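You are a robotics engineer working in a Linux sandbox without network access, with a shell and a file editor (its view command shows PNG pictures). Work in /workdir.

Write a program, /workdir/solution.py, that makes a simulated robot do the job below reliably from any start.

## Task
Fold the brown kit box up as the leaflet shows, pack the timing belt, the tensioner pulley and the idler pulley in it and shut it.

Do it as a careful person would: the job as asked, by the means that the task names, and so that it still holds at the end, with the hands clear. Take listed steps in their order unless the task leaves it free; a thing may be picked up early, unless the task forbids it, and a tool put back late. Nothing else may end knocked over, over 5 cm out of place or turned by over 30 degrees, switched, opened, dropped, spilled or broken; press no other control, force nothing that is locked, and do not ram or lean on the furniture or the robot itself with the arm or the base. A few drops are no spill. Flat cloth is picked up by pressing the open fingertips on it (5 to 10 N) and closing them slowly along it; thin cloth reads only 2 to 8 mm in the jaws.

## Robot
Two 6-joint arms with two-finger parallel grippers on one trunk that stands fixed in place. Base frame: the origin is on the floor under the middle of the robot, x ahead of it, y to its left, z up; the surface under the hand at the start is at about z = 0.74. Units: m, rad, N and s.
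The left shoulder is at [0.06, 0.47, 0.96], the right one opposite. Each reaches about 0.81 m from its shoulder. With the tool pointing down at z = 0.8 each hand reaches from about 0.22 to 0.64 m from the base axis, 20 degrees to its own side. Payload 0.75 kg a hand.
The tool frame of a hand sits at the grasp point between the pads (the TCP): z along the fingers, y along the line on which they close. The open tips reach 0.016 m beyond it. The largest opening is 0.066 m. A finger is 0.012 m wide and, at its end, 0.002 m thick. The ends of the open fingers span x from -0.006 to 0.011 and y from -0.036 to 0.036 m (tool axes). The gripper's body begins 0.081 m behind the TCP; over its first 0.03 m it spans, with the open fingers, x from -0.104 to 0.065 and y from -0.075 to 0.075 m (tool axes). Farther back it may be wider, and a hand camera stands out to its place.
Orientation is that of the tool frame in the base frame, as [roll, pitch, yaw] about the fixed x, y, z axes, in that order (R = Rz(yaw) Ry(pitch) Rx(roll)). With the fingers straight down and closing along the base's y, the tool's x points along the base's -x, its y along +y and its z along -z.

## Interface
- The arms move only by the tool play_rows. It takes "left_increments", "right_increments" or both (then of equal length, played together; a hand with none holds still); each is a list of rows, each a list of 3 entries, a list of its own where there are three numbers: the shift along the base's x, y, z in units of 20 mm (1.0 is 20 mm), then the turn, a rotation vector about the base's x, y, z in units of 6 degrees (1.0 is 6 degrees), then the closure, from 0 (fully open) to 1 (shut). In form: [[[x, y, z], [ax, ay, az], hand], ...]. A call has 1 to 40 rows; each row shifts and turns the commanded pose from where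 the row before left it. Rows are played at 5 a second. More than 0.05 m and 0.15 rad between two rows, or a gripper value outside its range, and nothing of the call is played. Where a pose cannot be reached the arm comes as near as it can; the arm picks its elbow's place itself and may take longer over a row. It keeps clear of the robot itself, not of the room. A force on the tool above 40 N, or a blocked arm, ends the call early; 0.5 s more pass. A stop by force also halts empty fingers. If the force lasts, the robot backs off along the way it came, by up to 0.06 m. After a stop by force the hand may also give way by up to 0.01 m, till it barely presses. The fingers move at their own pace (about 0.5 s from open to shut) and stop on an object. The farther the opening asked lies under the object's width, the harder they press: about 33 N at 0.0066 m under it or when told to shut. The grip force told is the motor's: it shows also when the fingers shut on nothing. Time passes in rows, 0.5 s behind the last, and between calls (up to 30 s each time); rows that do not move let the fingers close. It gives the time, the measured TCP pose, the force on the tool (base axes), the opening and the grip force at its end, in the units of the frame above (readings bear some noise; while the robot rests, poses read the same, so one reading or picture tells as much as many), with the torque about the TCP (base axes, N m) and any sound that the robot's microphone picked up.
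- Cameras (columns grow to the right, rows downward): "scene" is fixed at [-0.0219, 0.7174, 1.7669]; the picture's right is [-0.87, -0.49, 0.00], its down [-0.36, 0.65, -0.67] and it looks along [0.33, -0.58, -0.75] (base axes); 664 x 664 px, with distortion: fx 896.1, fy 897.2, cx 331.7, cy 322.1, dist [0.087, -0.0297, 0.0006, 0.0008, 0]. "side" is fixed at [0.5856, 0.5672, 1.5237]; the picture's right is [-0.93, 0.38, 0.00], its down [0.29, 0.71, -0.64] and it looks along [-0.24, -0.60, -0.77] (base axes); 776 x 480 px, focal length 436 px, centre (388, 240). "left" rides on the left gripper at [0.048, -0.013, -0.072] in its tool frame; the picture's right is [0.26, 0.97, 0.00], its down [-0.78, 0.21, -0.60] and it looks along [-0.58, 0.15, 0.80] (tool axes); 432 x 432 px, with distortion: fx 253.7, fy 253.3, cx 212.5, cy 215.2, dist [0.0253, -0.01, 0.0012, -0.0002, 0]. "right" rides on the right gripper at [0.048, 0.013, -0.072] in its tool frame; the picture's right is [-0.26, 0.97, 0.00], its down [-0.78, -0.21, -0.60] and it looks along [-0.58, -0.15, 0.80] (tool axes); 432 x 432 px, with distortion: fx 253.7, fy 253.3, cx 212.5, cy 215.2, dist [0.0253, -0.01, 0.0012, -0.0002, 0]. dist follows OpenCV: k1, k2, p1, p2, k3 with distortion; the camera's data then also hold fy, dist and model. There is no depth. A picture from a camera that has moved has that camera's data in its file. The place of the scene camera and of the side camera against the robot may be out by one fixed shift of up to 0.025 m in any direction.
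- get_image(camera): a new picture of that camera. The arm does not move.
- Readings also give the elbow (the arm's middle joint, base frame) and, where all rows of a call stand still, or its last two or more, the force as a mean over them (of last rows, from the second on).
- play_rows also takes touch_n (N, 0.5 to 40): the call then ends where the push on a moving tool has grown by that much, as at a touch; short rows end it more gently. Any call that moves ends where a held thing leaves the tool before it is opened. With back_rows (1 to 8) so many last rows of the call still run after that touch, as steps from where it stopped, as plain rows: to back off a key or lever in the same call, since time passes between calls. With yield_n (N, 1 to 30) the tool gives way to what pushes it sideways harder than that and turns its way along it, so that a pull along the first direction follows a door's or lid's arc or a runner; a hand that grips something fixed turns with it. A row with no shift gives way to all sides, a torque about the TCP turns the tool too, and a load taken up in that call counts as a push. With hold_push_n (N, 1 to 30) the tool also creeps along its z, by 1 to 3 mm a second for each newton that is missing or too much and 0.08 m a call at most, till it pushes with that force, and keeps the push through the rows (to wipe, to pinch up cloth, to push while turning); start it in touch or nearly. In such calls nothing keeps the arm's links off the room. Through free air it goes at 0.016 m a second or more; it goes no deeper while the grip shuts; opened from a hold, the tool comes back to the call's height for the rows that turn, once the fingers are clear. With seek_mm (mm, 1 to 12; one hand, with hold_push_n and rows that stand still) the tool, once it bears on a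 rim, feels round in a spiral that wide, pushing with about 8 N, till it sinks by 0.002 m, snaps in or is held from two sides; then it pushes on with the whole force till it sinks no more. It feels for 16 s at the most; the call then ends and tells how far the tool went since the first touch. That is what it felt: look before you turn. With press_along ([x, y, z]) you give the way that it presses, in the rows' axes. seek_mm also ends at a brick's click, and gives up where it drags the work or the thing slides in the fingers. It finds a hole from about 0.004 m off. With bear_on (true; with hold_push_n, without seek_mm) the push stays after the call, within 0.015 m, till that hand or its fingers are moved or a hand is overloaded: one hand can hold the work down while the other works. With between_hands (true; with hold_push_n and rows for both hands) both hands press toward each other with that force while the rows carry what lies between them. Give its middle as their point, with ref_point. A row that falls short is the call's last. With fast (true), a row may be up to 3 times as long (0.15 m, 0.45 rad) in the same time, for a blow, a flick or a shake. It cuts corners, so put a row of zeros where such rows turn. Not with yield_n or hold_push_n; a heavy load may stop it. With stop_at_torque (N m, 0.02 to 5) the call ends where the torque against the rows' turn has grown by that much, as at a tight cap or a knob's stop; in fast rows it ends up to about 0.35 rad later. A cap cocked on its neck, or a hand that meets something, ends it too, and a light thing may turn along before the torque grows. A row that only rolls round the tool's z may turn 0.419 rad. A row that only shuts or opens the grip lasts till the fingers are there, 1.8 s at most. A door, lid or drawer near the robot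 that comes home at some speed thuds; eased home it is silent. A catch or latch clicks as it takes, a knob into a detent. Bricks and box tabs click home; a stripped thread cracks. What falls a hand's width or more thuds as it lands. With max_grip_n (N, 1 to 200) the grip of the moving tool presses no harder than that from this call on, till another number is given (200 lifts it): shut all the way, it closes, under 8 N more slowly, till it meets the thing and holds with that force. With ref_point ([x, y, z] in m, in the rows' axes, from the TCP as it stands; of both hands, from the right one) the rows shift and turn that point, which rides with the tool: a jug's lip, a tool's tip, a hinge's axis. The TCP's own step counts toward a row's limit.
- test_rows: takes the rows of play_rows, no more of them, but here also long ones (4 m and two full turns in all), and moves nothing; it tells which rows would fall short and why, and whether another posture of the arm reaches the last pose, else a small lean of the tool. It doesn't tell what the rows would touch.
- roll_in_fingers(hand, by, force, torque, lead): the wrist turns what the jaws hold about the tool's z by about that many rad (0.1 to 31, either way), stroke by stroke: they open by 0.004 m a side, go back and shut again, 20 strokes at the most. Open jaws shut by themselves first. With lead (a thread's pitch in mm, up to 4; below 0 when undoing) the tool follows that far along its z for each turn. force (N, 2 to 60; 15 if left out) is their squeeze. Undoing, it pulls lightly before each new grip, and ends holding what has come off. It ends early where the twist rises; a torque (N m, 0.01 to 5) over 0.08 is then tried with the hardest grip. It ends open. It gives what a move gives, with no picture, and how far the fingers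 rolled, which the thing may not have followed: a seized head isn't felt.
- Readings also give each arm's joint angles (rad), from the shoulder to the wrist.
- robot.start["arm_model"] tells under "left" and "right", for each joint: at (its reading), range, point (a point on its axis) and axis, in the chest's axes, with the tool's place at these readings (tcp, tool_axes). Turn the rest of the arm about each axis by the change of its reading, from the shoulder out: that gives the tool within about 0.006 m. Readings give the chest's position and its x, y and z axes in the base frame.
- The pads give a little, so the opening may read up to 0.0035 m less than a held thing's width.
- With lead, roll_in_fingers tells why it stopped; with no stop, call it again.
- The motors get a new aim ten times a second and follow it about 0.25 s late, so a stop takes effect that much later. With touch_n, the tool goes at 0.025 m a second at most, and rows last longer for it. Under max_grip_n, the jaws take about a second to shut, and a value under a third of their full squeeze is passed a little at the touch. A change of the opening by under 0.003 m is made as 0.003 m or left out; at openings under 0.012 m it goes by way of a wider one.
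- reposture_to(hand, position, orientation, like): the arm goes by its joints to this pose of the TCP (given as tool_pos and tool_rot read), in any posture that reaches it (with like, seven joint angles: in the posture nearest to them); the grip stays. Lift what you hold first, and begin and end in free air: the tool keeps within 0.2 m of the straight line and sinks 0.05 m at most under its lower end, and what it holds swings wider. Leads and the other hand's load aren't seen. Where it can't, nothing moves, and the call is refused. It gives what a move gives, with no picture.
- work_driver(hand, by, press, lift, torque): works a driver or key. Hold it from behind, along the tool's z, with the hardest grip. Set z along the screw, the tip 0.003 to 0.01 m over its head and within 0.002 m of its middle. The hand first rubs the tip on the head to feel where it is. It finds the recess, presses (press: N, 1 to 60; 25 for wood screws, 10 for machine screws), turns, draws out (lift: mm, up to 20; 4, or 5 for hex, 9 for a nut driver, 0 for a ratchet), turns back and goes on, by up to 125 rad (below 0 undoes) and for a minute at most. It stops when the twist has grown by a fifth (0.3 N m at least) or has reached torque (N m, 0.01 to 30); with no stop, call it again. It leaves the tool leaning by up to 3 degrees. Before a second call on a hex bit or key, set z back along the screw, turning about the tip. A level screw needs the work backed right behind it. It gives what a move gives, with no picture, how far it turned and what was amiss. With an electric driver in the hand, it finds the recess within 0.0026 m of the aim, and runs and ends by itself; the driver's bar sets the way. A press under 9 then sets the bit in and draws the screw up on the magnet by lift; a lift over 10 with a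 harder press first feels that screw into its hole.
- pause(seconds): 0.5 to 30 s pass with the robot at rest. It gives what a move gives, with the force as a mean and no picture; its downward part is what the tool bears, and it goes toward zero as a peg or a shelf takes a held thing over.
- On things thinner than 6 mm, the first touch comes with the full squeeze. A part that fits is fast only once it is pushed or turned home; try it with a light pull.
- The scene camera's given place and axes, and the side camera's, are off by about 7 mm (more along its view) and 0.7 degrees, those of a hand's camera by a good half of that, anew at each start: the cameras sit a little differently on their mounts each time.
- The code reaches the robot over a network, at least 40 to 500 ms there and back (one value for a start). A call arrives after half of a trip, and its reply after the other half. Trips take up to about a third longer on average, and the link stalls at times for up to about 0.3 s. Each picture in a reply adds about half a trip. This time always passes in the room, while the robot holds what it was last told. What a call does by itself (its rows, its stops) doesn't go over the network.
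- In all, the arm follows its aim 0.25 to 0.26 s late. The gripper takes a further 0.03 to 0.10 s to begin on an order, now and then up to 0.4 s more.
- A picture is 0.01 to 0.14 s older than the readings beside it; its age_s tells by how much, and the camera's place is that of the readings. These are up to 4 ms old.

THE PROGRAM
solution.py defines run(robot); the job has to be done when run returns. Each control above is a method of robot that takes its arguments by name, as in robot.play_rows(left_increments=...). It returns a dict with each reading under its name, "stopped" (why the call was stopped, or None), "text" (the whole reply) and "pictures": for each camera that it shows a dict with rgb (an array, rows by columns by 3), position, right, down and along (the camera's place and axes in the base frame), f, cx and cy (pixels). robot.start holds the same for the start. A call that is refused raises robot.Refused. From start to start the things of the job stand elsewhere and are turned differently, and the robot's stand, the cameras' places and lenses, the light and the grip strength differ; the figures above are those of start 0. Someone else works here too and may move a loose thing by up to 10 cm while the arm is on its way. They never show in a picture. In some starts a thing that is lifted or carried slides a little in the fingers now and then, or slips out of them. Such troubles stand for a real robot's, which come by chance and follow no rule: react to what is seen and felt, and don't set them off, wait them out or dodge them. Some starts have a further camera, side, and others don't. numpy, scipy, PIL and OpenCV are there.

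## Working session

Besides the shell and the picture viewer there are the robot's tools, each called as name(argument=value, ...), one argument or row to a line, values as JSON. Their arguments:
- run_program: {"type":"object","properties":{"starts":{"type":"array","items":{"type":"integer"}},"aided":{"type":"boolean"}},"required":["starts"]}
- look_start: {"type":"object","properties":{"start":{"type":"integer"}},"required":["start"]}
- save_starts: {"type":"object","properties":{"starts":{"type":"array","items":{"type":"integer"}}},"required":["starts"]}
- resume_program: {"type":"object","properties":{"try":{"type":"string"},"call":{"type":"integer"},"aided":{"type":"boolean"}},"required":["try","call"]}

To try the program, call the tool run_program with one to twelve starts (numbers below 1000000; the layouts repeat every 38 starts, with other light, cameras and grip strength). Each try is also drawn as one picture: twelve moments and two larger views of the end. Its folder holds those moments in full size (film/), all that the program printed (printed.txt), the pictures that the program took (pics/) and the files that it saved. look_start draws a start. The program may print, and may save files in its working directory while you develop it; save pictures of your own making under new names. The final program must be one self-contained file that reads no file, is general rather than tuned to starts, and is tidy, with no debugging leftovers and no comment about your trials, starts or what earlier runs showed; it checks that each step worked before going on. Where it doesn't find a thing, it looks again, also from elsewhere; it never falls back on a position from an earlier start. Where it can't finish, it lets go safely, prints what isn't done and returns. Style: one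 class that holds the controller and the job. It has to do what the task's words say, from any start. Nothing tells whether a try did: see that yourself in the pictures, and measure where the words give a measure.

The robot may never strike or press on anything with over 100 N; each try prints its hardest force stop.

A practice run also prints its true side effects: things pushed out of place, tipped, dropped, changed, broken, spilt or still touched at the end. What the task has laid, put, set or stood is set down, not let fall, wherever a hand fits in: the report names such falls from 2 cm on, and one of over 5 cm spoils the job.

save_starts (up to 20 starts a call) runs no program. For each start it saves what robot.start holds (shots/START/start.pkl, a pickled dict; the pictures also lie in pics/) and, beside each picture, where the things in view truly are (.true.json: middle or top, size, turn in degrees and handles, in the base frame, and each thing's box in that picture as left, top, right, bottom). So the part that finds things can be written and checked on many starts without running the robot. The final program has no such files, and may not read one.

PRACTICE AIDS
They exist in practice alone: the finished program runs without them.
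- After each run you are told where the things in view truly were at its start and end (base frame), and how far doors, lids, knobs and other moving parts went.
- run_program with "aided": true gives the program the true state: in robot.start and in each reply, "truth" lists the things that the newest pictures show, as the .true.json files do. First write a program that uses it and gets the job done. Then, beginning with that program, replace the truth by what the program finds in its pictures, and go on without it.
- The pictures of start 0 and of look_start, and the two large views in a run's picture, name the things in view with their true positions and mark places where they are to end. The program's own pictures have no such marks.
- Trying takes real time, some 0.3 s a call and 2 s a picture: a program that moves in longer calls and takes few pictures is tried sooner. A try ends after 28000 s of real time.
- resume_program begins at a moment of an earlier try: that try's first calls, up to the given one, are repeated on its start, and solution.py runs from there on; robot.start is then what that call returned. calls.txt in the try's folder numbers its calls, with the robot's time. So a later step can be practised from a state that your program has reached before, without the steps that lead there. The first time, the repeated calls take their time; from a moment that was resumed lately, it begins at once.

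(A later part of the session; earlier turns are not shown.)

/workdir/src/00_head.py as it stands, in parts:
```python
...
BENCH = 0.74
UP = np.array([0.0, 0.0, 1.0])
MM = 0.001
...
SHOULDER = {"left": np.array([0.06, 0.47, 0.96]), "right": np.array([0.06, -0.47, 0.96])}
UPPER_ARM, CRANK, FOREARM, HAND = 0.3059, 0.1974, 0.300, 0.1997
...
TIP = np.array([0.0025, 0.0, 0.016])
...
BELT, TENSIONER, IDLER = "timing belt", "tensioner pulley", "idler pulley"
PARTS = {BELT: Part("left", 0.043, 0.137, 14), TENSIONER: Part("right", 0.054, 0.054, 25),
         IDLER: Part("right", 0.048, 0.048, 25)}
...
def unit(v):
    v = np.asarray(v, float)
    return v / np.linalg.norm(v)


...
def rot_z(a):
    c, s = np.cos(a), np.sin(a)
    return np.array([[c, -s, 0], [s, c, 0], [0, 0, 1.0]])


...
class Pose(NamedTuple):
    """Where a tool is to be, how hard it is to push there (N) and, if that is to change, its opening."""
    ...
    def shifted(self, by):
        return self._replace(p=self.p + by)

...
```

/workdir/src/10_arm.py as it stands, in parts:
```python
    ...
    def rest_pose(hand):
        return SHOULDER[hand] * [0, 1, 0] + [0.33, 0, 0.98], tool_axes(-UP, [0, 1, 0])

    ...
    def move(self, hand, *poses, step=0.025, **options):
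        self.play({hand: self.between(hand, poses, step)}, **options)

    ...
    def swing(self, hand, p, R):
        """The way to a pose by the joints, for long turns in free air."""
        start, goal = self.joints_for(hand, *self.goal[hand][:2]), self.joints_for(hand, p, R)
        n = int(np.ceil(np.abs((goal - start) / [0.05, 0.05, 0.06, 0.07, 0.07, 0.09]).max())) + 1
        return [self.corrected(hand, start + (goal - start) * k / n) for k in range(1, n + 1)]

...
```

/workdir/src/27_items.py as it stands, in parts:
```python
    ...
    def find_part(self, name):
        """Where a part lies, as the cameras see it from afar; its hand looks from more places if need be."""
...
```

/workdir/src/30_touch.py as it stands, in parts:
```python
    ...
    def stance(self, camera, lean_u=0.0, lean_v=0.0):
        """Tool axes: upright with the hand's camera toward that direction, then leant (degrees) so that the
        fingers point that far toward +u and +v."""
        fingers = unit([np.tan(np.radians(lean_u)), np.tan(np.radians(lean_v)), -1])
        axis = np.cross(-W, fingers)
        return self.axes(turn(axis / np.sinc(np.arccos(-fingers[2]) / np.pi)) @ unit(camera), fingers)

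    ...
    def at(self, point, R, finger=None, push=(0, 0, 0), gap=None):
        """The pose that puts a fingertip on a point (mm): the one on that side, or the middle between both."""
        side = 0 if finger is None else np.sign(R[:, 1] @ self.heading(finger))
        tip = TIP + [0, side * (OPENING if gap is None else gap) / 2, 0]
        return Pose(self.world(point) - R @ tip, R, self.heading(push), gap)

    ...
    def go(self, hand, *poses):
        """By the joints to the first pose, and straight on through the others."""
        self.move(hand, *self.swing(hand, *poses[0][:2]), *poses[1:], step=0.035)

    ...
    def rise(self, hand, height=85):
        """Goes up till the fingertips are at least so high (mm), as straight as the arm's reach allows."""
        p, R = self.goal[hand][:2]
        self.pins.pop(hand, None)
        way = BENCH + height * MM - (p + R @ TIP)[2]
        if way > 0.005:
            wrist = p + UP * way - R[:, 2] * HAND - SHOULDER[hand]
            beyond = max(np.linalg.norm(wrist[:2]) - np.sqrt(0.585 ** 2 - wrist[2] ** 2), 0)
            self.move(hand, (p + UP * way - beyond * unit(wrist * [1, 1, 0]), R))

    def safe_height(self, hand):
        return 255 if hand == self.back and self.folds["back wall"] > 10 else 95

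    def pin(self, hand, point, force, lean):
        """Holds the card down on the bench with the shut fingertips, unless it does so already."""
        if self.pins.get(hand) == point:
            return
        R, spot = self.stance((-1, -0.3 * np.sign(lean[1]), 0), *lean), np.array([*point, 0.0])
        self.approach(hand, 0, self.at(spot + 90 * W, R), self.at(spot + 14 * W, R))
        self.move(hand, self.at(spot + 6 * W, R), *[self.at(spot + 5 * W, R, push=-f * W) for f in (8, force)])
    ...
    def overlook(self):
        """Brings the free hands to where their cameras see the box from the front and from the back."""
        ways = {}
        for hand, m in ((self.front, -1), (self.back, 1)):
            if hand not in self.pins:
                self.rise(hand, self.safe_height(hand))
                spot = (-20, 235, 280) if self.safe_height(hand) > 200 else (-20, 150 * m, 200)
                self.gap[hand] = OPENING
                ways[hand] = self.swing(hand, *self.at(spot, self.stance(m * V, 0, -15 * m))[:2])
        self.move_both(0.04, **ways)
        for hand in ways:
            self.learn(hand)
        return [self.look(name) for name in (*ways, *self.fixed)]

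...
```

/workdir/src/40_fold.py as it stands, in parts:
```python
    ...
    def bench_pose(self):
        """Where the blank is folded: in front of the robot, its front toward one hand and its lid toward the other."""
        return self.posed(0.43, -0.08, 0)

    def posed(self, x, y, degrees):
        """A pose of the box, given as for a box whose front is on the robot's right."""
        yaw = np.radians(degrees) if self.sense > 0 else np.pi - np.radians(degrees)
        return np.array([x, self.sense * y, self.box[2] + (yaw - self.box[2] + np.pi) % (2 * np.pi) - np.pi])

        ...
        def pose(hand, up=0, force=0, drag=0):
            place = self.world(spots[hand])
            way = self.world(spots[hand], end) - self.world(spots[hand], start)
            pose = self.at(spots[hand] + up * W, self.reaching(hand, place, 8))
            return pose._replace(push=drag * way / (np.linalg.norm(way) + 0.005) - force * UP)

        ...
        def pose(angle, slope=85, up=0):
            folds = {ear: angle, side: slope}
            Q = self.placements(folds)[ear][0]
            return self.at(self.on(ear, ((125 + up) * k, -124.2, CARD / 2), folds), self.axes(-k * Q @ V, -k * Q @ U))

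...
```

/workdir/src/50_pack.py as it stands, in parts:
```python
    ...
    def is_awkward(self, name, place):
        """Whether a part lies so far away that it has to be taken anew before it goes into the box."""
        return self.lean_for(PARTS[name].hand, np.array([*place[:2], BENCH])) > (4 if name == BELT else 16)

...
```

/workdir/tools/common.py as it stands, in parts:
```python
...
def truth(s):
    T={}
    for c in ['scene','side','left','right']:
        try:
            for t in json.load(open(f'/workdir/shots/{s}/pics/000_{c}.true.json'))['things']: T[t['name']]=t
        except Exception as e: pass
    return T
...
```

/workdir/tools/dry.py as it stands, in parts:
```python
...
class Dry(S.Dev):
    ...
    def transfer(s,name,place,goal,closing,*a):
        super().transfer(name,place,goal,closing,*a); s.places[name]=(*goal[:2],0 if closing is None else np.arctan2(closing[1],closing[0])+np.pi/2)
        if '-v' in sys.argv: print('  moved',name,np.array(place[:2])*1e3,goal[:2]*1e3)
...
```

```bash
cd /workdir && cat src/50_pack.py src/70_job.py src/90_dev.py mk.py tools/dry.py
```

```text
    # ------------------------------------------------------------ handling the parts

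    def grasp_axes(self, name, place):
        """Tool axes for taking a part: across the belt, or across the arm's reach for a pulley."""
        hand, point = PARTS[name].hand, np.array([*place[:2], BENCH])
        R = self.reaching(hand, point, 0 if name == BELT else 12)
        if name != BELT:
            return R
        across = rot_z(place[2]) @ V
        return tool_axes(R[:, 2], across * np.sign(across @ R[:, 1]))

    @staticmethod
    def above(place, R, height):
        """The fingertips so high above where they take a part that lies at a place."""
        return Pose(np.array([*place[:2], BENCH + 0.005 + height]) - R @ TIP, R)

    def take(self, name, place):
        """Homes in on a part with the hand's camera, and grips it; gives its place and the tool's axes."""
        part = PARTS[name]
        for height, span in ((0.10, 0.13), (0.035, 0.04)):
            R = self.grasp_axes(name, place)
            self.approach(part.hand, OPENING, self.above(place, R, height))
            score, place = self.match_part(name, self.look(part.hand), place[:2], (span, span))
            if score < 0.68:
                raise Trouble(f"the {name} is no longer where it was")
        R = self.grasp_axes(name, place)
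        self.move(part.hand, self.above(place, R, 0.028), self.above(place, R, 0), step=0.012)
        self.set_grip(part.hand, 0, max_grip_n=part.grip)
        self.wait(1)
        self.check_hold(name)
        return place, R

    def check_hold(self, name):
        part = PARTS[name]
        if abs(self.opening(part.hand) - part.width + 0.0015) > 0.007:
            raise Trouble(f"the {name} isn't in the jaws")

    def transfer(self, name, place, goal, closing, floor=0.0, height=0.035):
        """Carries a part to a goal at that height and sets it down there, with the jaws along a line if one is given."""
        hand = PARTS[name].hand
        place, R = self.take(name, place)
        y = np.cross(UP, goal - SHOULDER[hand]) if closing is None else closing
        turns = [rot_z(np.arctan2(k * y[1], k * y[0]) - np.arctan2(R[1, 1], R[0, 1])) @ R for k in (1, -1)]
        end = min(turns, key=lambda Q: abs(self.inverse(hand, goal + 0.06 * UP, Q)[5]))
        self.move(hand, self.above(place, R, 0.02), self.above(place, R, height))
        self.check_hold(name)
        self.move(hand, self.above(goal, end, height), self.above(goal, end, min(height, 0.06)))
        self.check_hold(name)
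        self.move(hand, self.above(goal, end, floor + 0.006), self.above(goal, end, floor), step=0.012)
        self.set_grip(hand, min(PARTS[name].width + 0.011, OPENING), max_grip_n=200)
        self.move(hand, self.above(goal, end, 0.1))

    def footprint(self, name, place):
        """Points along a part's middle line; it reaches half its width beyond them."""
        reach = (PARTS[name].length - PARTS[name].width) / 2
        return np.array([*place[:2], BENCH]) + np.outer(np.linspace(-reach, reach, 5), rot_z(place[2]) @ U)

    def clearance(self, name, place, box):
        """How far a part at a place is from the flat blank in that pose."""
        outline = self.world([(u, v, 0) for u, v in OUTLINE] + [(-u, v, 0) for u, v in OUTLINE[::-1]], box)
        inside = max(cv2.pointPolygonTest(outline[:, :2].astype(np.float32), tuple(point[:2]), True)
                     for point in self.footprint(name, place))
        return -inside - PARTS[name].width / 2

    def is_awkward(self, name, place):
        """Whether a part lies so far away that it has to be taken anew before it goes into the box."""
        return self.lean_for(PARTS[name].hand, np.array([*place[:2], BENCH])) > (4 if name == BELT else 16)

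    def is_in_the_way(self, name, place):
        end, half = self.bench_pose(), PARTS[name].width / 2
        u, v, _ = ((self.footprint(name, place) - [*end[:2], BENCH]) @ self.box_axes(end[2])).T
        return (np.any((np.abs(u) < 0.185 + half) & (v > -0.255 - half) & (v < 0.375 + half))
                or min(self.clearance(name, place, box) for box in blend([self.box, end], 8)) < 0.008)

    def set_aside(self, name, places):
        """Moves a part to the nearest free spot at its hand's end of the bench."""
        m = np.sign(SHOULDER[PARTS[name].hand][1])
        farthest = max(m * place[1] for place in places.values())
        spots = [np.array([x, m * y, 0]) for x in np.arange(0.40 if name == BELT else 0.34, 0.59, 0.02)
                 for y in (0.40, 0.42, min(max(farthest, 0.42), 0.5))]

        def cost(spot):
            room = min([np.linalg.norm(spot[:2] - place[:2]) - 0.095 for other, place in places.items() if other != name]
                       + [self.clearance(name, spot, self.box) - 0.025, 0.0])
            return np.linalg.norm(spot[:2] - places[name][:2]) - 30 * room

        spot = min(spots, key=cost)
        self.transfer(name, places[name], np.array([*spot[:2], BENCH]), V if name == BELT else None)
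        places[name] = spot

    def clear_bench(self):
        """Sets the parts aside that are in the way of the blank, or awkward to reach."""
        places = {name: self.find_part(name) for name in PARTS}
        for name in PARTS:
            if self.is_in_the_way(name, places[name]) or self.is_awkward(name, places[name]):
                self.set_aside(name, places)

    def is_inside(self, name, place):
        u, v, _ = np.abs(self.local(self.footprint(name, place))).max(0) + PARTS[name].width / 2 / MM
        return u < 92 and v < 92

    def pack(self, name):
        """Puts a part in the box: the belt in the half on the robot's left, the pulleys in the other."""
        hand, place = PARTS[name].hand, self.find_part(name)
        if not self.is_inside(name, place):
            if self.is_awkward(name, place):
                places = {other: self.find_part(other) for other in PARTS if PARTS[other].hand == hand}
                self.set_aside(name, places)
                place = places[name]
            u = {BELT: 0, TENSIONER: -38, IDLER: 40}[name]
            goal = self.world((u, 38 if hand == self.back else -32, 0))
            self.transfer(name, place, goal, self.heading(V if name == BELT else U), CARD * MM,
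                          0.225 if hand == self.back else 0.075)
            score, place = self.match_part(name, self.look(hand), goal[:2], (0.05, 0.05))
            if score < 0.6 or not self.is_inside(name, place):
                raise Trouble(f"the {name} isn't in the box")
        self.packed.add(name)

    # -------------------------------------------------------------------- the job

    def achieve(self, aim, done, step, *args, watch=(), tries=3):
        """Does a step and looks at the box, till that shows the step done or, with nothing to show, it ran through."""
        for _ in range(tries):
            if done and done():
                return
            try:
                step(*args)
                through = True
            except Trouble as trouble:
                print(f"Trouble on the way to {aim}: {trouble}.")
                self.let_go()
                through = False
            self.track(watch)
            if done() if done else through:
                return
        raise Trouble(f"could not {aim}")

    def fold(self, panel, least, step, *args, also=(), tries=3):
        name = panel if isinstance(panel, str) else ("near " if panel[1] == NEAR else "far ") + panel[0]
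        self.achieve(f"fold the {name}", lambda: self.folds[panel] >= least, step, *args, watch=(panel, *also), tries=tries)

    def is_in_place(self):
        return np.all(np.abs(self.box - self.bench_pose()) < (0.01, 0.012, 0.05))

    def is_shut(self):
        return self.folds["back wall"] > 82 and self.folds["back wall"] + self.folds["lid"] > 176

    def work(self):
        self.wake()
        self.survey()
        self.achieve("clear the bench", None, self.clear_bench, tries=4)
        self.achieve("slide the blank into place", self.is_in_place, self.slide_blank, tries=4)
        for k in (NEAR, FAR):
            ears = ("front ear", k), ("back ear", k)
            self.fold(ears[0], 15, self.pick_up_ear, k, tries=5)
            self.fold(("side", k), 14, self.lift_side, k, also=ears[:1])
            self.fold(("side", k), 76, self.sweep_side, k, also=ears)
        for k in (FAR, NEAR):
            self.fold(("front ear", k), 68, self.turn_ear, k)
        for k in (FAR, NEAR):
            self.fold(("back ear", k), 68, self.sweep_ear, k)
        self.fold("front wall", 8, self.lift_front)
        self.fold("inner wall", 85, self.roll_front, also=("front wall", "wall top"))
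        self.fold("back wall", 28, self.raise_back, also=("lid",))
        for k in (NEAR, FAR):
            self.fold(("wing", k), 65, self.turn_wing, k)
        for k in (FAR, NEAR):
            self.fold(("wing", k), 87, self.pinch_wing, k)
        self.fold("flap", 52, self.bend_flap)
        for name in PARTS:
            self.achieve(f"pack the {name}", lambda: name in self.packed, self.pack, name, tries=4)
        self.achieve("shut the lid", self.is_shut, self.shut_lid, watch=("back wall", "lid", "flap"))


import pickle, base64, zlib, copy, sys, traceback
np.set_printoptions(precision=1, suppress=True, linewidth=200)
SHORT = {'front wall':'fw','wall top':'wt','inner wall':'iw','back wall':'bw','lid':'lid','flap':'flap','side':'s','front ear':'fe','back ear':'be','wing':'w'}
def short(n): return SHORT[n] if isinstance(n, str) else SHORT[n[0]] + 'NF'[n[1] > 0]
STATE = None; CHEAT = False; STOP = None; PROBE = ()
class Dev(KitBoxJob):
    def __init__(s, robot):
        s.truth = {}; s.piclog = []; s.count = 0; s.skip = 0; s.depth = 0; s.logf = open('log.txt', 'w'); s.stepname = ''
        super().__init__(robot if 'scene' in robot.start.get('pictures', {}) else type('R', (), {'start': dict(robot.start, pictures={'scene': 0})}))
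        s.robot = robot; s.reading = dict(robot.start); s.note(robot.start)
    def log(s, *a): print(*a, file=s.logf, flush=True)
    def note(s, r):
        if r.get('truth'):
            for t in s.truth.values(): t['stale'] = t.get('stale', 0) + 1
        for t in r.get('truth') or []: s.truth[t['name'].replace('brown kit box ', '')] = dict(t)
        w, l, b = (s.truth.get(n) for n in ('back wall', 'lid', 'brown kit box'))
        if l and b and not l.get('stale') and (not w or w.get('stale')):
            yaw = np.radians(b['yaw']); d = (np.array(l['centre']) - b['centre']) * 1e3; a = np.radians(l['now'])
            s.truth['back wall'] = dict(now=np.degrees(np.arctan2(d[2], d[:2] @ [-np.sin(yaw), np.cos(yaw)] - 91.6) - np.arctan2(86.5 * np.sin(a), 48 + 86.5 * np.cos(a))), centre=[0, 0, 0], derived=True)
        ex = [l for l in (r.get('text') or '').split('\n') if l and not l.startswith(('t:', 'left_', 'right_', 'chest ', 'left joints allow', 'right joints allow', 'truth', 'stops so far'))]
        if ex: s.log('   >>', ' | '.join(ex)[:120])
        return super().note(r)
    def look(s, name):
        g = s.robot.get_image
        class Rb:
            def get_image(_, camera):
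                r = g(camera=camera); s.note({'truth': r.get('truth')}); return r
        rb = s.robot; s.robot = Rb()
        try: return super().look(name)
        finally: s.robot = rb
    def state(s):
        return copy.deepcopy({k: {h: tuple(g) for h, g in v.items()} if k == 'goal' else v for k, v in s.__dict__.items() if k not in ('robot', 'sightings', 'piclog', 'reading', 'truth', 'logf', 'skip', 'depth')})
    def mark(s, tag):
        s.note(s.robot.pause(seconds=0.5))
        pickle.dump((s.reading['t'], s.state()), open(f'state_{tag}.pkl', 'wb'))
    def restore(s):
        s.__dict__.update(pickle.loads(zlib.decompress(base64.b64decode(STATE)))); s.sightings = []
        s.goal = {h: Pose(*g) for h, g in s.goal.items()}; s.skip, s.count = s.count, 0
    def tname(s, n):
        if isinstance(n, str): return {'flap': 'lid flap'}.get(n, n)
        return ('left ' if n[1] * s.sense < 0 else 'right ') + {'wing': 'lid wing'}.get(n[0], n[0])
    def true(s, n, age=3):
        t = s.truth.get(s.tname(n), {}); return t.get('now', np.nan) if t.get('stale', 0) <= age else np.nan
    def true_box(s):
        b = s.truth.get('brown kit box')
        if not b: return None
        t = np.array([*b['centre'][:2], np.radians(b['yaw'])]); t[2] = s.box[2] + (t[2] - s.box[2] + np.pi) % (2 * np.pi) - np.pi
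        if not hasattr(s, 'off'): s.off = (s.box - t) * [1, 1, 0]
        return t + s.off
    def wake(s):
        if not s.skip: super().wake()
    def survey(s):
        if s.skip: return
        super().survey(); s.true_box(); s.log('survey', len(s.sightings), s.box * [1e3, 1e3, 57.3], getattr(s, 'off', np.zeros(3)) * 1e3)
    def achieve(s, aim, done, step, *args, **k):
        if s.depth: return super().achieve(aim, done, step, *args, **k)
        s.count += 1
        if s.count <= s.skip: return
        if STOP and s.count > STOP: raise Trouble('STOP')
        s.count -= 1; s.mark(s.count + 1); s.count += 1; s.stepname = step.__name__
        s.log(f"{s.count} {step.__name__} {' '.join(map(str, args))} t={s.reading['t']:.0f}")
        s.depth += 1
        try: super().achieve(aim, done, step, *args, **k)
        finally: s.depth -= 1
    def let_go(s):
        s.log('   TROUBLE', sys.exc_info()[1], [f.name + ':' + str(f.lineno) for f in traceback.extract_tb(sys.exc_info()[2])][1:3]); super().let_go()
    def play(s, ways, retries=3, **o):
        try: super().play(ways, retries, **o)
        finally:
            f = sys._getframe(1)
            while f.f_code.co_name in ('move', 'go', 'move_both', 'set_grip', 'approach', 'grip_card', 'release_card'): f = f.f_back
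            if s.box is not None and f.f_code.co_name not in ('survey', 'overlook', 'rise', 'find_part', 'play'):
                o = f'      .{f.f_code.co_name}:{f.f_lineno}'
                for h in ways: o += f" {'FB'[h == s.back]}{s.fingertip(h)} e{s.local(s.pose(h)[0]) - s.local(s.goal[h][0])} F{np.round(np.array(s.reading[h + '_contact_force']) @ s.box_axes(s.box[2])).astype(int)} g{s.opening(h) * 1e3:.1f}"
                s.log(o, s.truthline(0))
    def truthline(s, age=3):
        t = s.true_box()
        if t is None: return ''
        return f"| box {np.round(s.local([*t[:2], BENCH])[:2]).astype(int)} {np.degrees(t[2] - s.box[2]) * s.sense:.0f} " + ' '.join(f'{short(n)}{s.true(n, age):.0f}' for n in list(PANELS)[1:] if abs(s.true(n, age)) > 1.5)
    def track(s, watch=()):
        s.watch = watch
        super().track(watch)
    def fit_box(s, pictures, watch):
        before = s.state(); t = s.true_box()
        s.piclog.append(dict(pictures=[{k: v for k, v in p.items() if k != 'colours'} for p in pictures], watch=watch, state=before, box=t, folds={n: s.true(n) for n in list(PANELS)[1:]}, step=f'{s.count} {s.stepname}'))
        if CHEAT:
            s.log('   true', s.truthline()); s.box = t
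            s.folds.update({n: s.true(n) for n in list(PANELS)[1:] if np.isfinite(s.true(n))})
        else:
            super().fit_box(pictures, watch)
            s.log('   seen', s.box * [1e3, 1e3, 57.3], ' '.join(f'{short(n)}{a:.0f}' for n, a in s.folds.items() if abs(a) > 1.5)); s.log('   true', s.truthline())
    def match_part(s, name, picture, centre, span):
        score, place = super().match_part(name, picture, centre, span); t = s.truth.get(name)
        s.log(f"      match {name} {picture['name']} {score:.2f}", np.array(place) * [1e3, 1e3, 57.3], (np.array(place[:2]) - t['centre'][:2] - s.off[:2]) * 1e3 if t else '')
        return score, place
def run(robot):
    s = Dev(robot)
    if STATE: s.restore()
    try: experiment(s) if 'experiment' in globals() else s.work()
    except Trouble as e: print('TROUBLE', e); s.log('END', e); s.look('scene'); s.count -= 1; s.mark('fail')
    finally: pickle.dump(s.piclog, open('pics.pkl', 'wb'))
    print('steps', s.count)
#!/usr/bin/env python3
"""mk.py final | [from=RUN:TAG] [exp=FILE] [CHEAT=True] [STOP=n]"""
import sys,glob,pickle,zlib,base64
src=''.join(open(f).read() for f in sorted(glob.glob('/workdir/src/[0-8]*.py')))
if sys.argv[1:]==['final']:
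    src+=open('/workdir/src/99_run.py').read()
else:
    src+=open('/workdir/src/90_dev.py').read()
    for a in sys.argv[1:]:
        k,v=a.split('=')
        if k=='exp': src+=open(v).read()
        elif k=='from':
            r,tag=v.split(':'); r=glob.glob(f'/workdir/runs/{r}*')[0]
            t,st=pickle.load(open(f'{r}/state_{tag}.pkl','rb'))
            src+='\nSTATE=%r\n'%base64.b64encode(zlib.compress(pickle.dumps(st)))
            L=[l.split() for l in open(f'{r}/calls.txt')]
            print('resume',r.split('/')[-1],[l[0] for l in L if l[3]=='pause' and abs(float(l[1])-t)<0.15])
        else: src+=f'\n{k}={v}\n'
open('/workdir/solution.py','w').write(src); compile(src,'solution.py','exec')
"""dry run of solution.py: kinematics only, prints clearances per call"""
import sys,os,numpy as np,cv2
sys.path.insert(0,'/workdir'); sys.path.insert(0,'/workdir/tools')
import solution as S
from scipy.spatial import cKDTree
from common import start,truth
def boxpts(x,y,z,d=7):
    g=[np.linspace(a,b,max(2,int((b-a)/d)+1)) for a,b in (x,y,z)]
    P=np.stack(np.meshgrid(*g,indexing='ij'),-1); m=np.zeros(P.shape[:3],bool)
    m[[0,-1]]=m[:,[0,-1]]=m[:,:,[0,-1]]=True; return P[m]
def finger():
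    P=[]
    for z in np.r_[np.arange(16,-47,-3.5),np.arange(-47,-80,-7)]:
        t=min(1,(16-z)/63); xa,xb=-2.5-24.5*t,8+19*t; ya=(16-z)*0.087; yb=2+26*t
        n=int(2+t*6)
        P+=[(x,y,z) for x in np.linspace(xa,xb,n) for y in (ya,yb)]+[(x,(ya+yb)/2,z) for x in (xa,xb)]
    return np.array(P)
FIN=finger()
def cyl(r,z0,z1,d=12):
    return np.array([(r*np.cos(a),r*np.sin(a),z) for a in np.arange(0,6.28,0.4) for z in np.arange(z0,z1,d)])
def body(m):
    return np.r_[boxpts((-27,27),(-75,75),(-105,-78)),boxpts((27,68),(-13*m-16,-13*m+16),(-100,-70)),boxpts((-118,-60),(-24,24),(-148,-103)),boxpts((-60,-20),(-15,15),(-140,-110)),cyl(32,-225,-105)]
BODY={'left':body(1),'right':body(-1)}
def cloud(hand,p,R,gap):
    f=np.r_[FIN+[0,gap/2,0],FIN*[1,-1,1]-[0,gap/2,0]]
    q=S.KitBoxJob.inverse(hand,p,R); Rf=S.rot_z(q[0])@S.rot_y(q[1]+q[2]); wr=p-R[:,2]*S.HAND
    return p+f*1e-3@R.T, np.r_[p+BODY[hand]*1e-3@R.T, wr+cyl(32,-300,10,20)*1e-3@Rf.T], q
def panel_dist(s,P,skip=()):
    L=s.local(P); best=(999,None)
    L=L[L[:,2]<330]
    if not len(L): return best
    for n,(R,t) in s.placements().items():
        if n in skip: continue
        Q=(L-t)@R; c=S.PANELS[n][3]; e=np.roll(c,-1,0)-c; N=np.c_[e[:,1],-e[:,0]]/np.linalg.norm(e,axis=1)[:,None]
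        d2=((Q[:,None,:2]-c)*N).sum(2).max(1); dz=np.abs(Q[:,2]-1.5)-1.5
        d=np.where((d2<0)&(dz<0),np.maximum(d2,dz),np.hypot(np.maximum(d2,0),np.maximum(dz,0))).min()
        if d<best[0]: best=(d,n)
    return best
def check(s,poses,gaps):
    C={h:cloud(h,*poses[h][:2],gaps[h]) for h in S.HANDS}; o={}
    A,B=np.r_[C['left'][0],C['left'][1]],np.r_[C['right'][0],C['right'][1]]; dd,ii=cKDTree(A).query(B); j=dd.argmin(); o['hands']=dd[j]*1e3
    o['hands_n']='L%s R%s'%tuple(np.round((P-poses[h][0])@poses[h][1]*1e3).astype(int) for P,h in ((A[ii[j]],'left'),(B[j],'right')))
    for h,(F,B,q) in C.items():
        k=h[0]; A=np.r_[F,B]
        o[k+'bench']=(B[:,2].min()-0.74)*1e3
        o[k+'plat']=np.maximum(A[:,0]-0.165,A[:,2]-0.83).min()*1e3
        o[k+'leaf']=(0.62+0.55*(A[:,2]-0.74)-A[:,0])[(A[:,2]<1.02)&(np.abs(A[:,1]-0.05)<0.3)].min(initial=1)*1e3
        p,R=poses[h][:2]; o[k+'reach']=(0.598-np.linalg.norm(p-R[:,2]*S.HAND-S.SHOULDER[h]))*1e3
        o[k+'joint'],o[k+'joint_n']=min(zip(np.degrees([3.05-abs(q[3]),3.05-abs(q[5]),q[4]-0.2,2.2-q[4],1.22-q[1],3.1-q[2]]),'q3 q5 q4 q4+ q1 q2'.split()))
        if s.box is not None: o[k+'body'],o[k+'body_n']=panel_dist(s,B); o[k+'fing'],o[k+'fing_n']=panel_dist(s,F)
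    return o
LIM=dict(hands=18,bench=15,plat=20,leaf=10,reach=3,joint=5,body=10,fing=2)
class Fake:
    def __init__(r,n): r.start=start(n); r.n=0
    def pause(r,seconds): return {'stopped':None,'t':0}
    def get_image(r,camera): return {'pictures':r.start['pictures']}
class Dry(S.Dev):
    def play(s,ways,retries=0,**o):
        s.ways={}
        for hand,way in ways.items():
            g=s.gap[hand]; G=[]
            for w in way: g=g if w.gap is None else w.gap; G.append(g)
            s.ways[hand]=(G,list(way))
        s.rows_for(ways)
        worst={}; n=max([len(w[1]) for w in s.ways.values()]+[1]); prev=None
        for i in range(n):
            poses={h:(s.ways[h][1][min(i,len(s.ways[h][1])-1)] if h in s.ways else s.goal[h]) for h in S.HANDS}
            gaps={h:1000*(s.ways[h][0][min(i,len(s.ways[h][0])-1)] if h in s.ways else s.gap[h]) for h in S.HANDS}
            r=check(s,poses,gaps)
            for k,v in r.items():
                if not k.endswith('_n') and (k not in worst or v<worst[k][0]): worst[k]=(v,i,r.get(k+'_n',''))
            q=np.r_[[S.KitBoxJob.inverse(h,*poses[h][:2]) for h in S.HANDS]]
            if prev is not None and np.abs(q-prev).max()>1: print('   !! joint jump',i,np.abs(q-prev).max(1))
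            prev=q
        worst={k:v for k,v in worst.items() if k[1:]!='fing' or sys._getframe(2).f_code.co_name in ('go','overlook')}
        bad=[f'{k} {v:.0f}@{i}/{n} {nm}' for k,(v,i,nm) in worst.items() if v<LIM[k if k=='hands' else k[1:]] and (k=='hands' or k[1:]=='body' or any(h[0]==k[0] for h in s.ways))]
        f=sys._getframe(1)
        while f.f_code.co_name in('move','go','move_both','set_grip','approach','grip_card','release_card'): f=f.f_back
        s.robot.n+=1; s.robot.rows=getattr(s.robot,'rows',0)+n
        if bad: print(f'  ! {f.f_code.co_name}:{f.f_lineno}',', '.join(bad))
        s.ways.clear()
        for h in S.HANDS:
            p,R=s.forward(h,s.joints_for(h,*s.goal[h][:2])); s.reading[h+'_tool_pos']=p; s.reading[h+'_tool_rot']=S.Rotation.from_matrix(R).as_euler('xyz'); s.reading[h+'_finger_gap']=max(gaps[h]/1000,0.002)
        return True
    def look(s,name): return None
    def wake(s):
        s.reading['text']='click'
        for h in S.HANDS: s.goal[h]=S.Pose(*s.rest_pose(h)); s.aim[h]=s.joints_for(h,*s.rest_pose(h)); s.command[h]=s.rest_pose(h); s.slack[h],s.trim[h]=np.zeros(6),np.zeros(3)
    def survey(s):
        T=truth(s.n); b=T['brown kit box']; s.box=np.array([*b['centre'][:2],np.radians(b['yaw'])])
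        if np.cos(s.box[2])<0: s.sense,s.front,s.back=-1,'left','right'
        s.places={n:(*T[n]['centre'][:2],np.radians(T[n]['yaw'])*(n==S.BELT)) for n in S.PARTS}
    def learn(s,*a): pass
    def match_part(s,name,*a): return 1,s.places[name]
    def check_hold(s,n): pass
    def opening(s,h): return max(s.gap[h],0.006)
    def transfer(s,name,place,goal,closing,*a):
        super().transfer(name,place,goal,closing,*a); s.places[name]=(*goal[:2],0 if closing is None else np.arctan2(closing[1],closing[0])+np.pi/2)
        if '-v' in sys.argv: print('  moved',name,np.array(place[:2])*1e3,goal[:2]*1e3)
    def fit_box(s,*a): pass
    def mark(s,tag): pass
    def log(s,*a):
        if '-v' in sys.argv: print(*a)
if __name__=='__main__':
    os.chdir('/tmp')
    for n in [int(a) for a in sys.argv[1:] if a.isdigit()] or [1]:
        s=Dry(Fake(n)); s.n=n; s.dry=True
        try: s.work()
        except S.Trouble as e: print(e)
        print(n,'calls',s.robot.n,'rows',s.robot.rows)
```

```bash
cd /workdir && ls runs | tail -5 && nproc && free -g | head -2 && cat tools/common.py && time python3 tools/dry.py 1 0 16 2>&1 | tail -70
```

```text
052_start1
053_start1
054_start1
055_start1
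056_start1
2
               total        used        free      shared  buff/cache   available
Mem:               3           0           3           0           0           3
import json,pickle,numpy as np,cv2
def truth(s):
    T={}
    for c in ['scene','side','left','right']:
        try:
            for t in json.load(open(f'/workdir/shots/{s}/pics/000_{c}.true.json'))['things']: T[t['name']]=t
        except Exception as e: pass
    return T
def start(s): return pickle.load(open(f'/workdir/shots/{s}/start.pkl','rb'))
def project(cam,P):
    P=np.asarray(P,float); d=P-np.asarray(cam['position'])
    z=d@np.asarray(cam['along']); x=d@np.asarray(cam['right'])/z; y=d@np.asarray(cam['down'])/z
    if cam.get('dist') is not None:
        k1,k2,p1,p2,k3=cam['dist']; r2=x*x+y*y; g=1+k1*r2+k2*r2*r2+k3*r2**3
        x,y=x*g+2*p1*x*y+p2*(r2+2*x*x), y*g+p1*(r2+2*y*y)+2*p2*x*y
    return np.stack([cam['f']*x+cam['cx'],cam.get('fy',cam['f'])*y+cam['cy']],-1)
  ! take:1104 rleaf 9@3/4 
  ! take:1105 rleaf 9@0/2 
  ! pin:673 ljoint 3@17/18 q4
  ! pin:674 ljoint 3@1/3 q4
  ! lift_side:768 rleaf -1@4/13 
  ! rise:663 ljoint 3@0/4 q4
  ! turn_wing:982 lbody 1@21/22 flap
  ! turn_wing:984 lbody 1@0/9 flap
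  ! turn_wing:982 lbody 1@21/22 flap
  ! turn_wing:984 lbody 1@0/9 flap
  ! pinch_wing:1004 lbody 8@10/22 flap
  ! pinch_wing:1006 lbody 8@1/14 flap
  ! pinch_wing:1004 lbody 8@10/22 flap
  ! pinch_wing:1006 lbody 8@1/14 flap
  ! shut_lid:1059 lbody -1@23/34 lid
  ! shut_lid:1060 lbody 0@0/2 lid
  ! shut_lid:1061 lbody -1@0/4 lid
1 calls 262 rows 2769
  ! pin:673 rjoint 3@17/18 q4
  ! pin:674 rjoint 3@1/3 q4
  ! lift_side:767 lleaf -2@27/28 
  ! lift_side:768 lleaf -12@9/13 
  ! lift_side:774 lleaf 3@0/10 
  ! rise:663 rjoint 3@0/4 q4
  ! turn_wing:982 rbody 1@21/22 flap
  ! turn_wing:984 rbody 1@0/9 flap
  ! turn_wing:982 rbody 1@21/22 flap
  ! turn_wing:984 rbody 1@0/9 flap
  ! pinch_wing:1004 rbody 8@10/22 flap
  ! pinch_wing:1006 rbody 8@1/14 flap
  ! pinch_wing:1004 rbody 8@10/22 flap
  ! pinch_wing:1006 rbody 8@1/14 flap
  ! take:1104 rjoint 5@3/4 q4
  ! take:1105 rjoint 5@0/2 q4
  ! transfer:1124 hands 10@17/24 L[-118  -16 -103] R[-118    0 -103]
  ! rise:663 hands 11@4/7 L[-118  -24 -110] R[-118    8 -103]
  ! transfer:1124 hands 15@16/23 L[-118   24 -103] R[-118   24 -103]
  ! rise:663 hands 17@4/7 L[-118   24 -103] R[-118   24 -103]
  ! shut_lid:1059 rbody -1@23/34 lid
  ! shut_lid:1060 rbody 0@0/2 lid
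  ! shut_lid:1061 rbody -1@0/4 lid
0 calls 254 rows 2743
  ! overlook:695 lreach -8@31/32 
  ! slide_blank:735 lreach -8@0/17 
  ! pin:673 ljoint 3@17/18 q4
  ! pin:674 ljoint 3@1/3 q4
  ! lift_side:768 rleaf -1@4/13 
  ! rise:663 ljoint 3@0/4 q4
  ! turn_wing:982 lbody 1@21/22 flap
  ! turn_wing:984 lbody 1@0/9 flap
  ! turn_wing:982 lbody 1@21/22 flap
  ! turn_wing:984 lbody 1@0/9 flap
  ! pinch_wing:1004 lbody 8@10/22 flap
  ! pinch_wing:1006 lbody 8@1/14 flap
  ! pinch_wing:1004 lbody 8@10/22 flap
  ! pinch_wing:1006 lbody 8@1/14 flap
  ! take:1104 rjoint -3@3/4 q4
  ! take:1105 rjoint -3@0/2 q4
  ! transfer:1122 rjoint 2@0/4 q4
  ! shut_lid:1059 lbody -1@23/34 lid
  ! shut_lid:1060 lbody 0@0/2 lid
  ! shut_lid:1061 lbody -1@0/4 lid
16 calls 253 rows 2760
real	2m21.784s
user	2m21.071s
sys	0m0.177s
```

```bash
cd /workdir && python3 - <<'E'
import sys; sys.path.insert(0,'tools')
from common import *
for n in range(38):
    T=truth(n); b=T['brown kit box']
    print(n, 'box',np.round(np.array(b['centre'][:2])*1e3).astype(int), round(b['yaw']), *[f"{k[:4]} {np.round(np.array(T[k]['centre'][:2])*1e3).astype(int)}" + (f" {T[k]['yaw']:.0f}" if 'belt' in k else '') for k in ('timing belt','tensioner pulley','idler pulley') if k in T], [k for k in T if 'box' not in k and k not in ('timing belt','tensioner pulley','idler pulley')])
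E
```

```text
0 box [476  14] -170 timi [411 346] -13 tens [ 405 -452] idle [ 509 -429] []
1 box [435 -91] -3 timi [381 353] -1 tens [ 606 -284] idle [ 423 -333] []
2 box [447 -45] -6 timi [485 386] 173 tens [ 649 -363] idle [ 515 -373] []
3 box [371 -74] -6 timi [531 393] -143 tens [ 572 -406] idle [ 272 -353] []
4 box [396 -35] -1 timi [674 403] -91 tens [ 603 -294] idle [ 453 -418] []
5 box [406 -17] 38 timi [408 455] 27 tens [ 330 -367] idle [ 363 -282] []
6 box [412  90] -179 timi [415 409] 99 tens [ 536 -352] idle [ 369 -460] []
7 box [451  35] -6 timi [524 504] -153 tens [ 493 -288] idle [ 549 -434] []
8 box [337  19] -3 timi [380 419] -5 tens [ 340 -332] idle [ 440 -428] []
9 box [425  13] 27 timi [417 412] 21 tens [ 523 -279] idle [ 653 -186] []
10 box [416 -51] 30 timi [364 335] -174 tens [ 491 -366] idle [ 583 -363] []
11 box [482 -74] 17 timi [527 468] 132 tens [ 627 -380] idle [ 558 -278] []
12 box [428 -91] 8 timi [449 417] -124 tens [ 518 -346] idle [ 482 -466] []
13 box [397 -19] -2 timi [386 394] -81 tens [ 565 -297] idle [ 375 -354] []
14 box [ 427 -130] -1 timi [650 315] 164 tens [ 504 -461] idle [ 365 -394] []
15 box [ 397 -103] 10 timi [491 392] -40 tens [ 565 -469] idle [ 461 -386] []
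16 box [ 386 -240] -2 timi [342 301] -8 tens [ 610 -498] idle [ 335 -484] []
17 box [411 -35] -3 timi [411 461] -74 tens [ 439 -447] idle [ 462 -324] []
18 box [412 -82] 38 timi [585 300] 87 tens [ 631 -323] idle [ 438 -425] []
19 box [ 462 -157] 17 timi [388 336] -96 tens [ 451 -527] idle [ 349 -403] []
20 box [397   9] 24 timi [632 473] -92 tens [ 557 -300] idle [ 369 -287] []
21 box [478 -55] 14 timi [395 340] -174 tens [ 539 -335] idle [ 507 -500] []
22 box [ 453 -187] -9 timi [400 347] 2 tens [ 535 -458] idle [ 283 -369] []
23 box [462 -88] 5 timi [468 366] -163 tens [ 520 -330] idle [ 640 -288] []
24 box [414 -63] 4 timi [396 461] -39 tens [ 549 -358] idle [ 418 -332] []
25 box [472 -12] 12 timi [543 419] 147 tens [ 418 -326] idle [ 653 -174] []
26 box [443 -57] 10 timi [543 422] 149 tens [ 447 -324] idle [ 483 -472] []
27 box [ 428 -155] 1 timi [475 335] 139 tens [ 589 -551] idle [ 480 -472] []
28 box [451  19] 179 timi [513 352] 62 tens [ 412 -470] idle [ 532 -422] []
29 box [407  63] -168 timi [453 440] -13 tens [ 506 -424] idle [ 373 -327] []
30 box [436 -37] 17 timi [462 484] 32 tens [ 693 -299] idle [ 342 -342] []
31 box [454 -68] -6 timi [425 416] 10 tens [ 566 -381] idle [ 348 -396] []
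32 box [432 -96] 4 timi [392 415] 135 tens [ 693 -211] idle [ 418 -334] []
33 box [441 -81] 26 timi [644 442] -99 tens [ 301 -341] idle [ 605 -296] []
34 box [ 424 -199] 12 timi [448 366] 127 tens [ 529 -491] idle [ 432 -443] []
35 box [432   6] 160 timi [560 500] -67 tens [ 455 -364] idle [ 634 -261] []
36 box [ 442 -122] -8 timi [431 331] 157 tens [ 429 -473] idle [ 274 -435] []
37 box [444  36] -9 timi [348 410] -119 tens [ 687 -267] idle [ 514 -337] []
```

```bash
cd /workdir && python3 - <<'E'
import re
def sub(f,a,b,n=1):
    s=open(f).read(); assert s.count(a)>=1,(f,a); open(f,'w').write(s.replace(a,b) if n==0 else s.replace(a,b,n))
sub('src/30_touch.py','''        p, R = self.goal[hand][:2]
        self.pins.pop(hand, None)
        way = BENCH + height * MM - (p + R @ TIP)[2]
        if way > 0.005:
            wrist = p + UP * way - R[:, 2] * HAND - SHOULDER[hand]
            beyond = max(np.linalg.norm(wrist[:2]) - np.sqrt(0.585 ** 2 - wrist[2] ** 2), 0)
            self.move(hand, (p + UP * way - beyond * unit(wrist * [1, 1, 0]), R))
''','''        p, R = self.goal[hand][:2]
        self.pins.pop(hand, None)
        way = BENCH + height * MM - (p + R @ TIP)[2]
        if way > 0.005:
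            self.move(hand, self.within_reach(hand, Pose(p + UP * way, R)))

    @staticmethod
    def within_reach(hand, pose):
        """A pose in free air, brought as much nearer to the shoulder as the arm needs."""
        wrist = pose.p - pose.R[:, 2] * HAND - SHOULDER[hand]
        beyond = max(np.linalg.norm(wrist[:2]) - np.sqrt(0.585 ** 2 - wrist[2] ** 2), 0)
        return pose.shifted(-beyond * unit(wrist * [1, 1, 0]))

    def park(self, hand):
        self.rise(hand, self.safe_height(hand))
        self.go(hand, Pose(*self.rest_pose(hand)))
''')
sub('src/30_touch.py','''ways[hand] = self.swing(hand, *self.at(spot, self.stance(m * V, 0, -15 * m))[:2])''','''ways[hand] = self.swing(hand, *self.within_reach(hand, self.at(spot, self.stance(m * V, 0, -15 * m)))[:2])''')
sub('src/50_pack.py','0 if name == BELT else 12)','0 if name == BELT else 6)')
sub('src/50_pack.py','''        y = np.cross(UP, goal - SHOULDER[hand]) if closing is None else closing
        turns = [rot_z(np.arctan2(k * y[1], k * y[0]) - np.arctan2(R[1, 1], R[0, 1])) @ R for k in (1, -1)]
''','''        turns = [rot_z(np.arctan2(k * closing[1], k * closing[0]) - np.arctan2(R[1, 1], R[0, 1])) @ R for k in (1, -1)]
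''')
sub('src/50_pack.py','''sets it down there, with the jaws along a line if one is given."""''','''sets it down there, with the jaws along a line."""''')
sub('src/50_pack.py','''        self.transfer(name, places[name], np.array([*spot[:2], BENCH]), V if name == BELT else None)
''','''        askew = 50 if name != BELT and self.is_awkward(name, places[name]) else 0
        self.transfer(name, places[name], np.array([*spot[:2], BENCH]), rot_z(np.radians(askew)) @ V)
''')
sub('src/50_pack.py','''        """Moves a part to the nearest free spot at its hand's end of the bench."""''','''        """Moves a part to the nearest free spot at its hand's end of the bench.  A far pulley is taken with the
        tool leant outward; that lean is turned aside on the way, lest the wrist straighten."""''')
sub('src/50_pack.py','''        hand, place = PARTS[name].hand, self.find_part(name)
''','''        hand = PARTS[name].hand
        self.park("left" if hand == "right" else "right")
        place = self.find_part(name)
''')
sub('src/40_fold.py','self.posed(0.43, -0.08, 0)','self.posed(0.422, -0.08, 0)')
E
sed -i 's/    def play(s,ways,retries=0,\*\*o):/    def play(s,ways,retries=0,**o):\n        only=os.environ.get("ONLY")/; s/        for i in range(n):/        for i in range(n if not only or s.stepname in only.split(",") else 0):/' tools/dry.py
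sed -i 's/s.places\[name\]=(\*goal\[:2\],0 if closing is None else np.arctan2(closing\[1\],closing\[0\])+np.pi\/2)/s.places[name]=(*goal[:2],np.arctan2(closing[1],closing[0])+np.pi\/2)/' tools/dry.py
./mk.py CHEAT=True && (ONLY=clear_bench,slide_blank,pack,lift_side python3 tools/dry.py 0 16 9 -v | grep -v '^[0-9]* [a-z_]* .*t=0' > /tmp/a.txt & ONLY=clear_bench,slide_blank,pack python3 tools/dry.py 32 35 3 4 -v | grep -v '^[0-9]* [a-z_]* .*t=0' > /tmp/b.txt; wait; cat /tmp/a.txt /tmp/b.txt)
```

```text
  moved timing belt [411. 346.] [420. 400.]
  ! take:1108 rleaf -31@20/21 
  ! take:1108 rleaf -66@3/4 
  ! take:1113 rleaf -86@3/4 
  ! take:1114 rleaf -73@0/2 
  ! transfer:1130 rleaf -62@0/2 
  ! transfer:1132 rleaf -41@0/10 
  moved tensioner pulley [ 693. -211.] [ 580. -400.]
  moved idler pulley [ 418. -334.] [ 420. -400.]Traceback (most recent call last):
  File "/workdir/tools/dry.py", line 109, in <module>
    try: s.work()
         ~~~~~~^^
  File "/workdir/solution.py", line 1244, in work
    self.fold(ears[0], 15, self.pick_up_ear, k, tries=5)
    ~~~~~~~~~^^^^^^^^^^^^^^^^^^^^^^^^^^^^^^^^^^^^^^^^^^^
  File "/workdir/solution.py", line 1229, in fold
    self.achieve(f"fold the {name}", lambda: self.folds[panel] >= least, step, *args, watch=(panel, *also), tries=tries)
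    ~~~~~~~~~~~~^^^^^^^^^^^^^^^^^^^^^^^^^^^^^^^^^^^^^^^^^^^^^^^^^^^^^^^^^^^^^^^^^^^^^^^^^^^^^^^^^^^^^^^^^^^^^^^^^^^^^^^^
  File "/workdir/solution.py", line 1326, in achieve
    try: super().achieve(aim, done, step, *args, **k)
         ~~~~~~~~~~~~~~~^^^^^^^^^^^^^^^^^^^^^^^^^^^^^
  File "/workdir/solution.py", line 1216, in achieve
    step(*args)
    ~~~~^^^^^^^
  File "/workdir/solution.py", line 759, in pick_up_ear
    self.pin(self.back, (5, 60), 20, (20, -42))
    ~~~~~~~~^^^^^^^^^^^^^^^^^^^^^^^^^^^^^^^^^^^
  File "/workdir/solution.py", line 682, in pin
    self.approach(hand, 0, self.at(spot + 90 * W, R), self.at(spot + 14 * W, R))
    ~~~~~~~~~~~~~^^^^^^^^^^^^^^^^^^^^^^^^^^^^^^^^^^^^^^^^^^^^^^^^^^^^^^^^^^^^^^^
  File "/workdir/solution.py", line 652, in approach
    self.go(hand, *poses)
    ~~~~~~~^^^^^^^^^^^^^^
  File "/workdir/solution.py", line 645, in go
    self.move(hand, *self.swing(hand, *poses[0][:2]), *poses[1:], step=0.035)
    ~~~~~~~~~^^^^^^^^^^^^^^^^^^^^^^^^^^^^^^^^^^^^^^^^^^^^^^^^^^^^^^^^^^^^^^^^
  File "/workdir/solution.py", line 291, in move
    self.play({hand: self.between(hand, poses, step)}, **options)
    ~~~~~~~~~^^^^^^^^^^^^^^^^^^^^^^^^^^^^^^^^^^^^^^^^^^^^^^^^^^^^
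  File "/workdir/tools/dry.py", line 84, in play
    p,R=s.forward(h,s.joints_for(h,*s.goal[h][:2])); s.reading[h+'_tool_pos']=p; s.reading[h+'_tool_rot']=S.Rotation.from_matrix(R).as_euler('xyz'); s.reading[h+'_finger_gap']=max(gaps[h]/1000,0.002)
                                                                                                                                                                                    ^^^^
UnboundLocalError: cannot access local variable 'gaps' where it is not associated with a value
Traceback (most recent call last):
  File "/workdir/tools/dry.py", line 109, in <module>
    try: s.work()
         ~~~~~~^^
  File "/workdir/solution.py", line 1244, in work
    self.fold(ears[0], 15, self.pick_up_ear, k, tries=5)
    ~~~~~~~~~^^^^^^^^^^^^^^^^^^^^^^^^^^^^^^^^^^^^^^^^^^^
  File "/workdir/solution.py", line 1229, in fold
    self.achieve(f"fold the {name}", lambda: self.folds[panel] >= least, step, *args, watch=(panel, *also), tries=tries)
    ~~~~~~~~~~~~^^^^^^^^^^^^^^^^^^^^^^^^^^^^^^^^^^^^^^^^^^^^^^^^^^^^^^^^^^^^^^^^^^^^^^^^^^^^^^^^^^^^^^^^^^^^^^^^^^^^^^^^
  File "/workdir/solution.py", line 1326, in achieve
    try: super().achieve(aim, done, step, *args, **k)
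         ~~~~~~~~~~~~~~~^^^^^^^^^^^^^^^^^^^^^^^^^^^^^
  File "/workdir/solution.py", line 1216, in achieve
    step(*args)
    ~~~~^^^^^^^
  File "/workdir/solution.py", line 759, in pick_up_ear
    self.pin(self.back, (5, 60), 20, (20, -42))
    ~~~~~~~~^^^^^^^^^^^^^^^^^^^^^^^^^^^^^^^^^^^
  File "/workdir/solution.py", line 682, in pin
    self.approach(hand, 0, self.at(spot + 90 * W, R), self.at(spot + 14 * W, R))
    ~~~~~~~~~~~~~^^^^^^^^^^^^^^^^^^^^^^^^^^^^^^^^^^^^^^^^^^^^^^^^^^^^^^^^^^^^^^^
  File "/workdir/solution.py", line 652, in approach
    self.go(hand, *poses)
    ~~~~~~~^^^^^^^^^^^^^^
  File "/workdir/solution.py", line 645, in go
    self.move(hand, *self.swing(hand, *poses[0][:2]), *poses[1:], step=0.035)
    ~~~~~~~~~^^^^^^^^^^^^^^^^^^^^^^^^^^^^^^^^^^^^^^^^^^^^^^^^^^^^^^^^^^^^^^^^
  File "/workdir/solution.py", line 291, in move
    self.play({hand: self.between(hand, poses, step)}, **options)
    ~~~~~~~~~^^^^^^^^^^^^^^^^^^^^^^^^^^^^^^^^^^^^^^^^^^^^^^^^^^^^
  File "/workdir/tools/dry.py", line 84, in play
    p,R=s.forward(h,s.joints_for(h,*s.goal[h][:2])); s.reading[h+'_tool_pos']=p; s.reading[h+'_tool_rot']=S.Rotation.from_matrix(R).as_euler('xyz'); s.reading[h+'_finger_gap']=max(gaps[h]/1000,0.002)
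                                                                                                                                                                                    ^^^^
UnboundLocalError: cannot access local variable 'gaps' where it is not associated with a value
```

```bash
cd /workdir && sed -i "s/s.reading\[h+'_finger_gap'\]=max(gaps\[h\]\/1000,0.002)/s.reading[h+'_finger_gap']=max(s.gap[h],0.002)/" tools/dry.py && cat tools/mont.py && python3 tools/mont.py v/a.png 3 600 shots/32/pics/000_side.png shots/30/pics/000_side.png shots/9/pics/000_side.png shots/25/pics/000_side.png shots/37/pics/000_side.png shots/16/pics/000_side.png
```

```text
import sys,cv2,numpy as np
def mont(files,out,cols,w=None):
    ims=[cv2.imread(f) if isinstance(f,str) else f for f in files]
    if w: ims=[cv2.resize(i,(w,int(i.shape[0]*w/i.shape[1])),interpolation=cv2.INTER_AREA if w<i.shape[1] else cv2.INTER_CUBIC) for i in ims]
    H=max(i.shape[0] for i in ims);W=max(i.shape[1] for i in ims)
    rows=(len(ims)+cols-1)//cols
    M=np.zeros((rows*H,cols*W,3),np.uint8)
    for k,i in enumerate(ims):
        M[k//cols*H:k//cols*H+i.shape[0],k%cols*W:k%cols*W+i.shape[1]]=i
    cv2.imwrite(out,M)
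if __name__=='__main__':
    mont(sys.argv[4:],sys.argv[1],int(sys.argv[2]),int(sys.argv[3]) or None)
```

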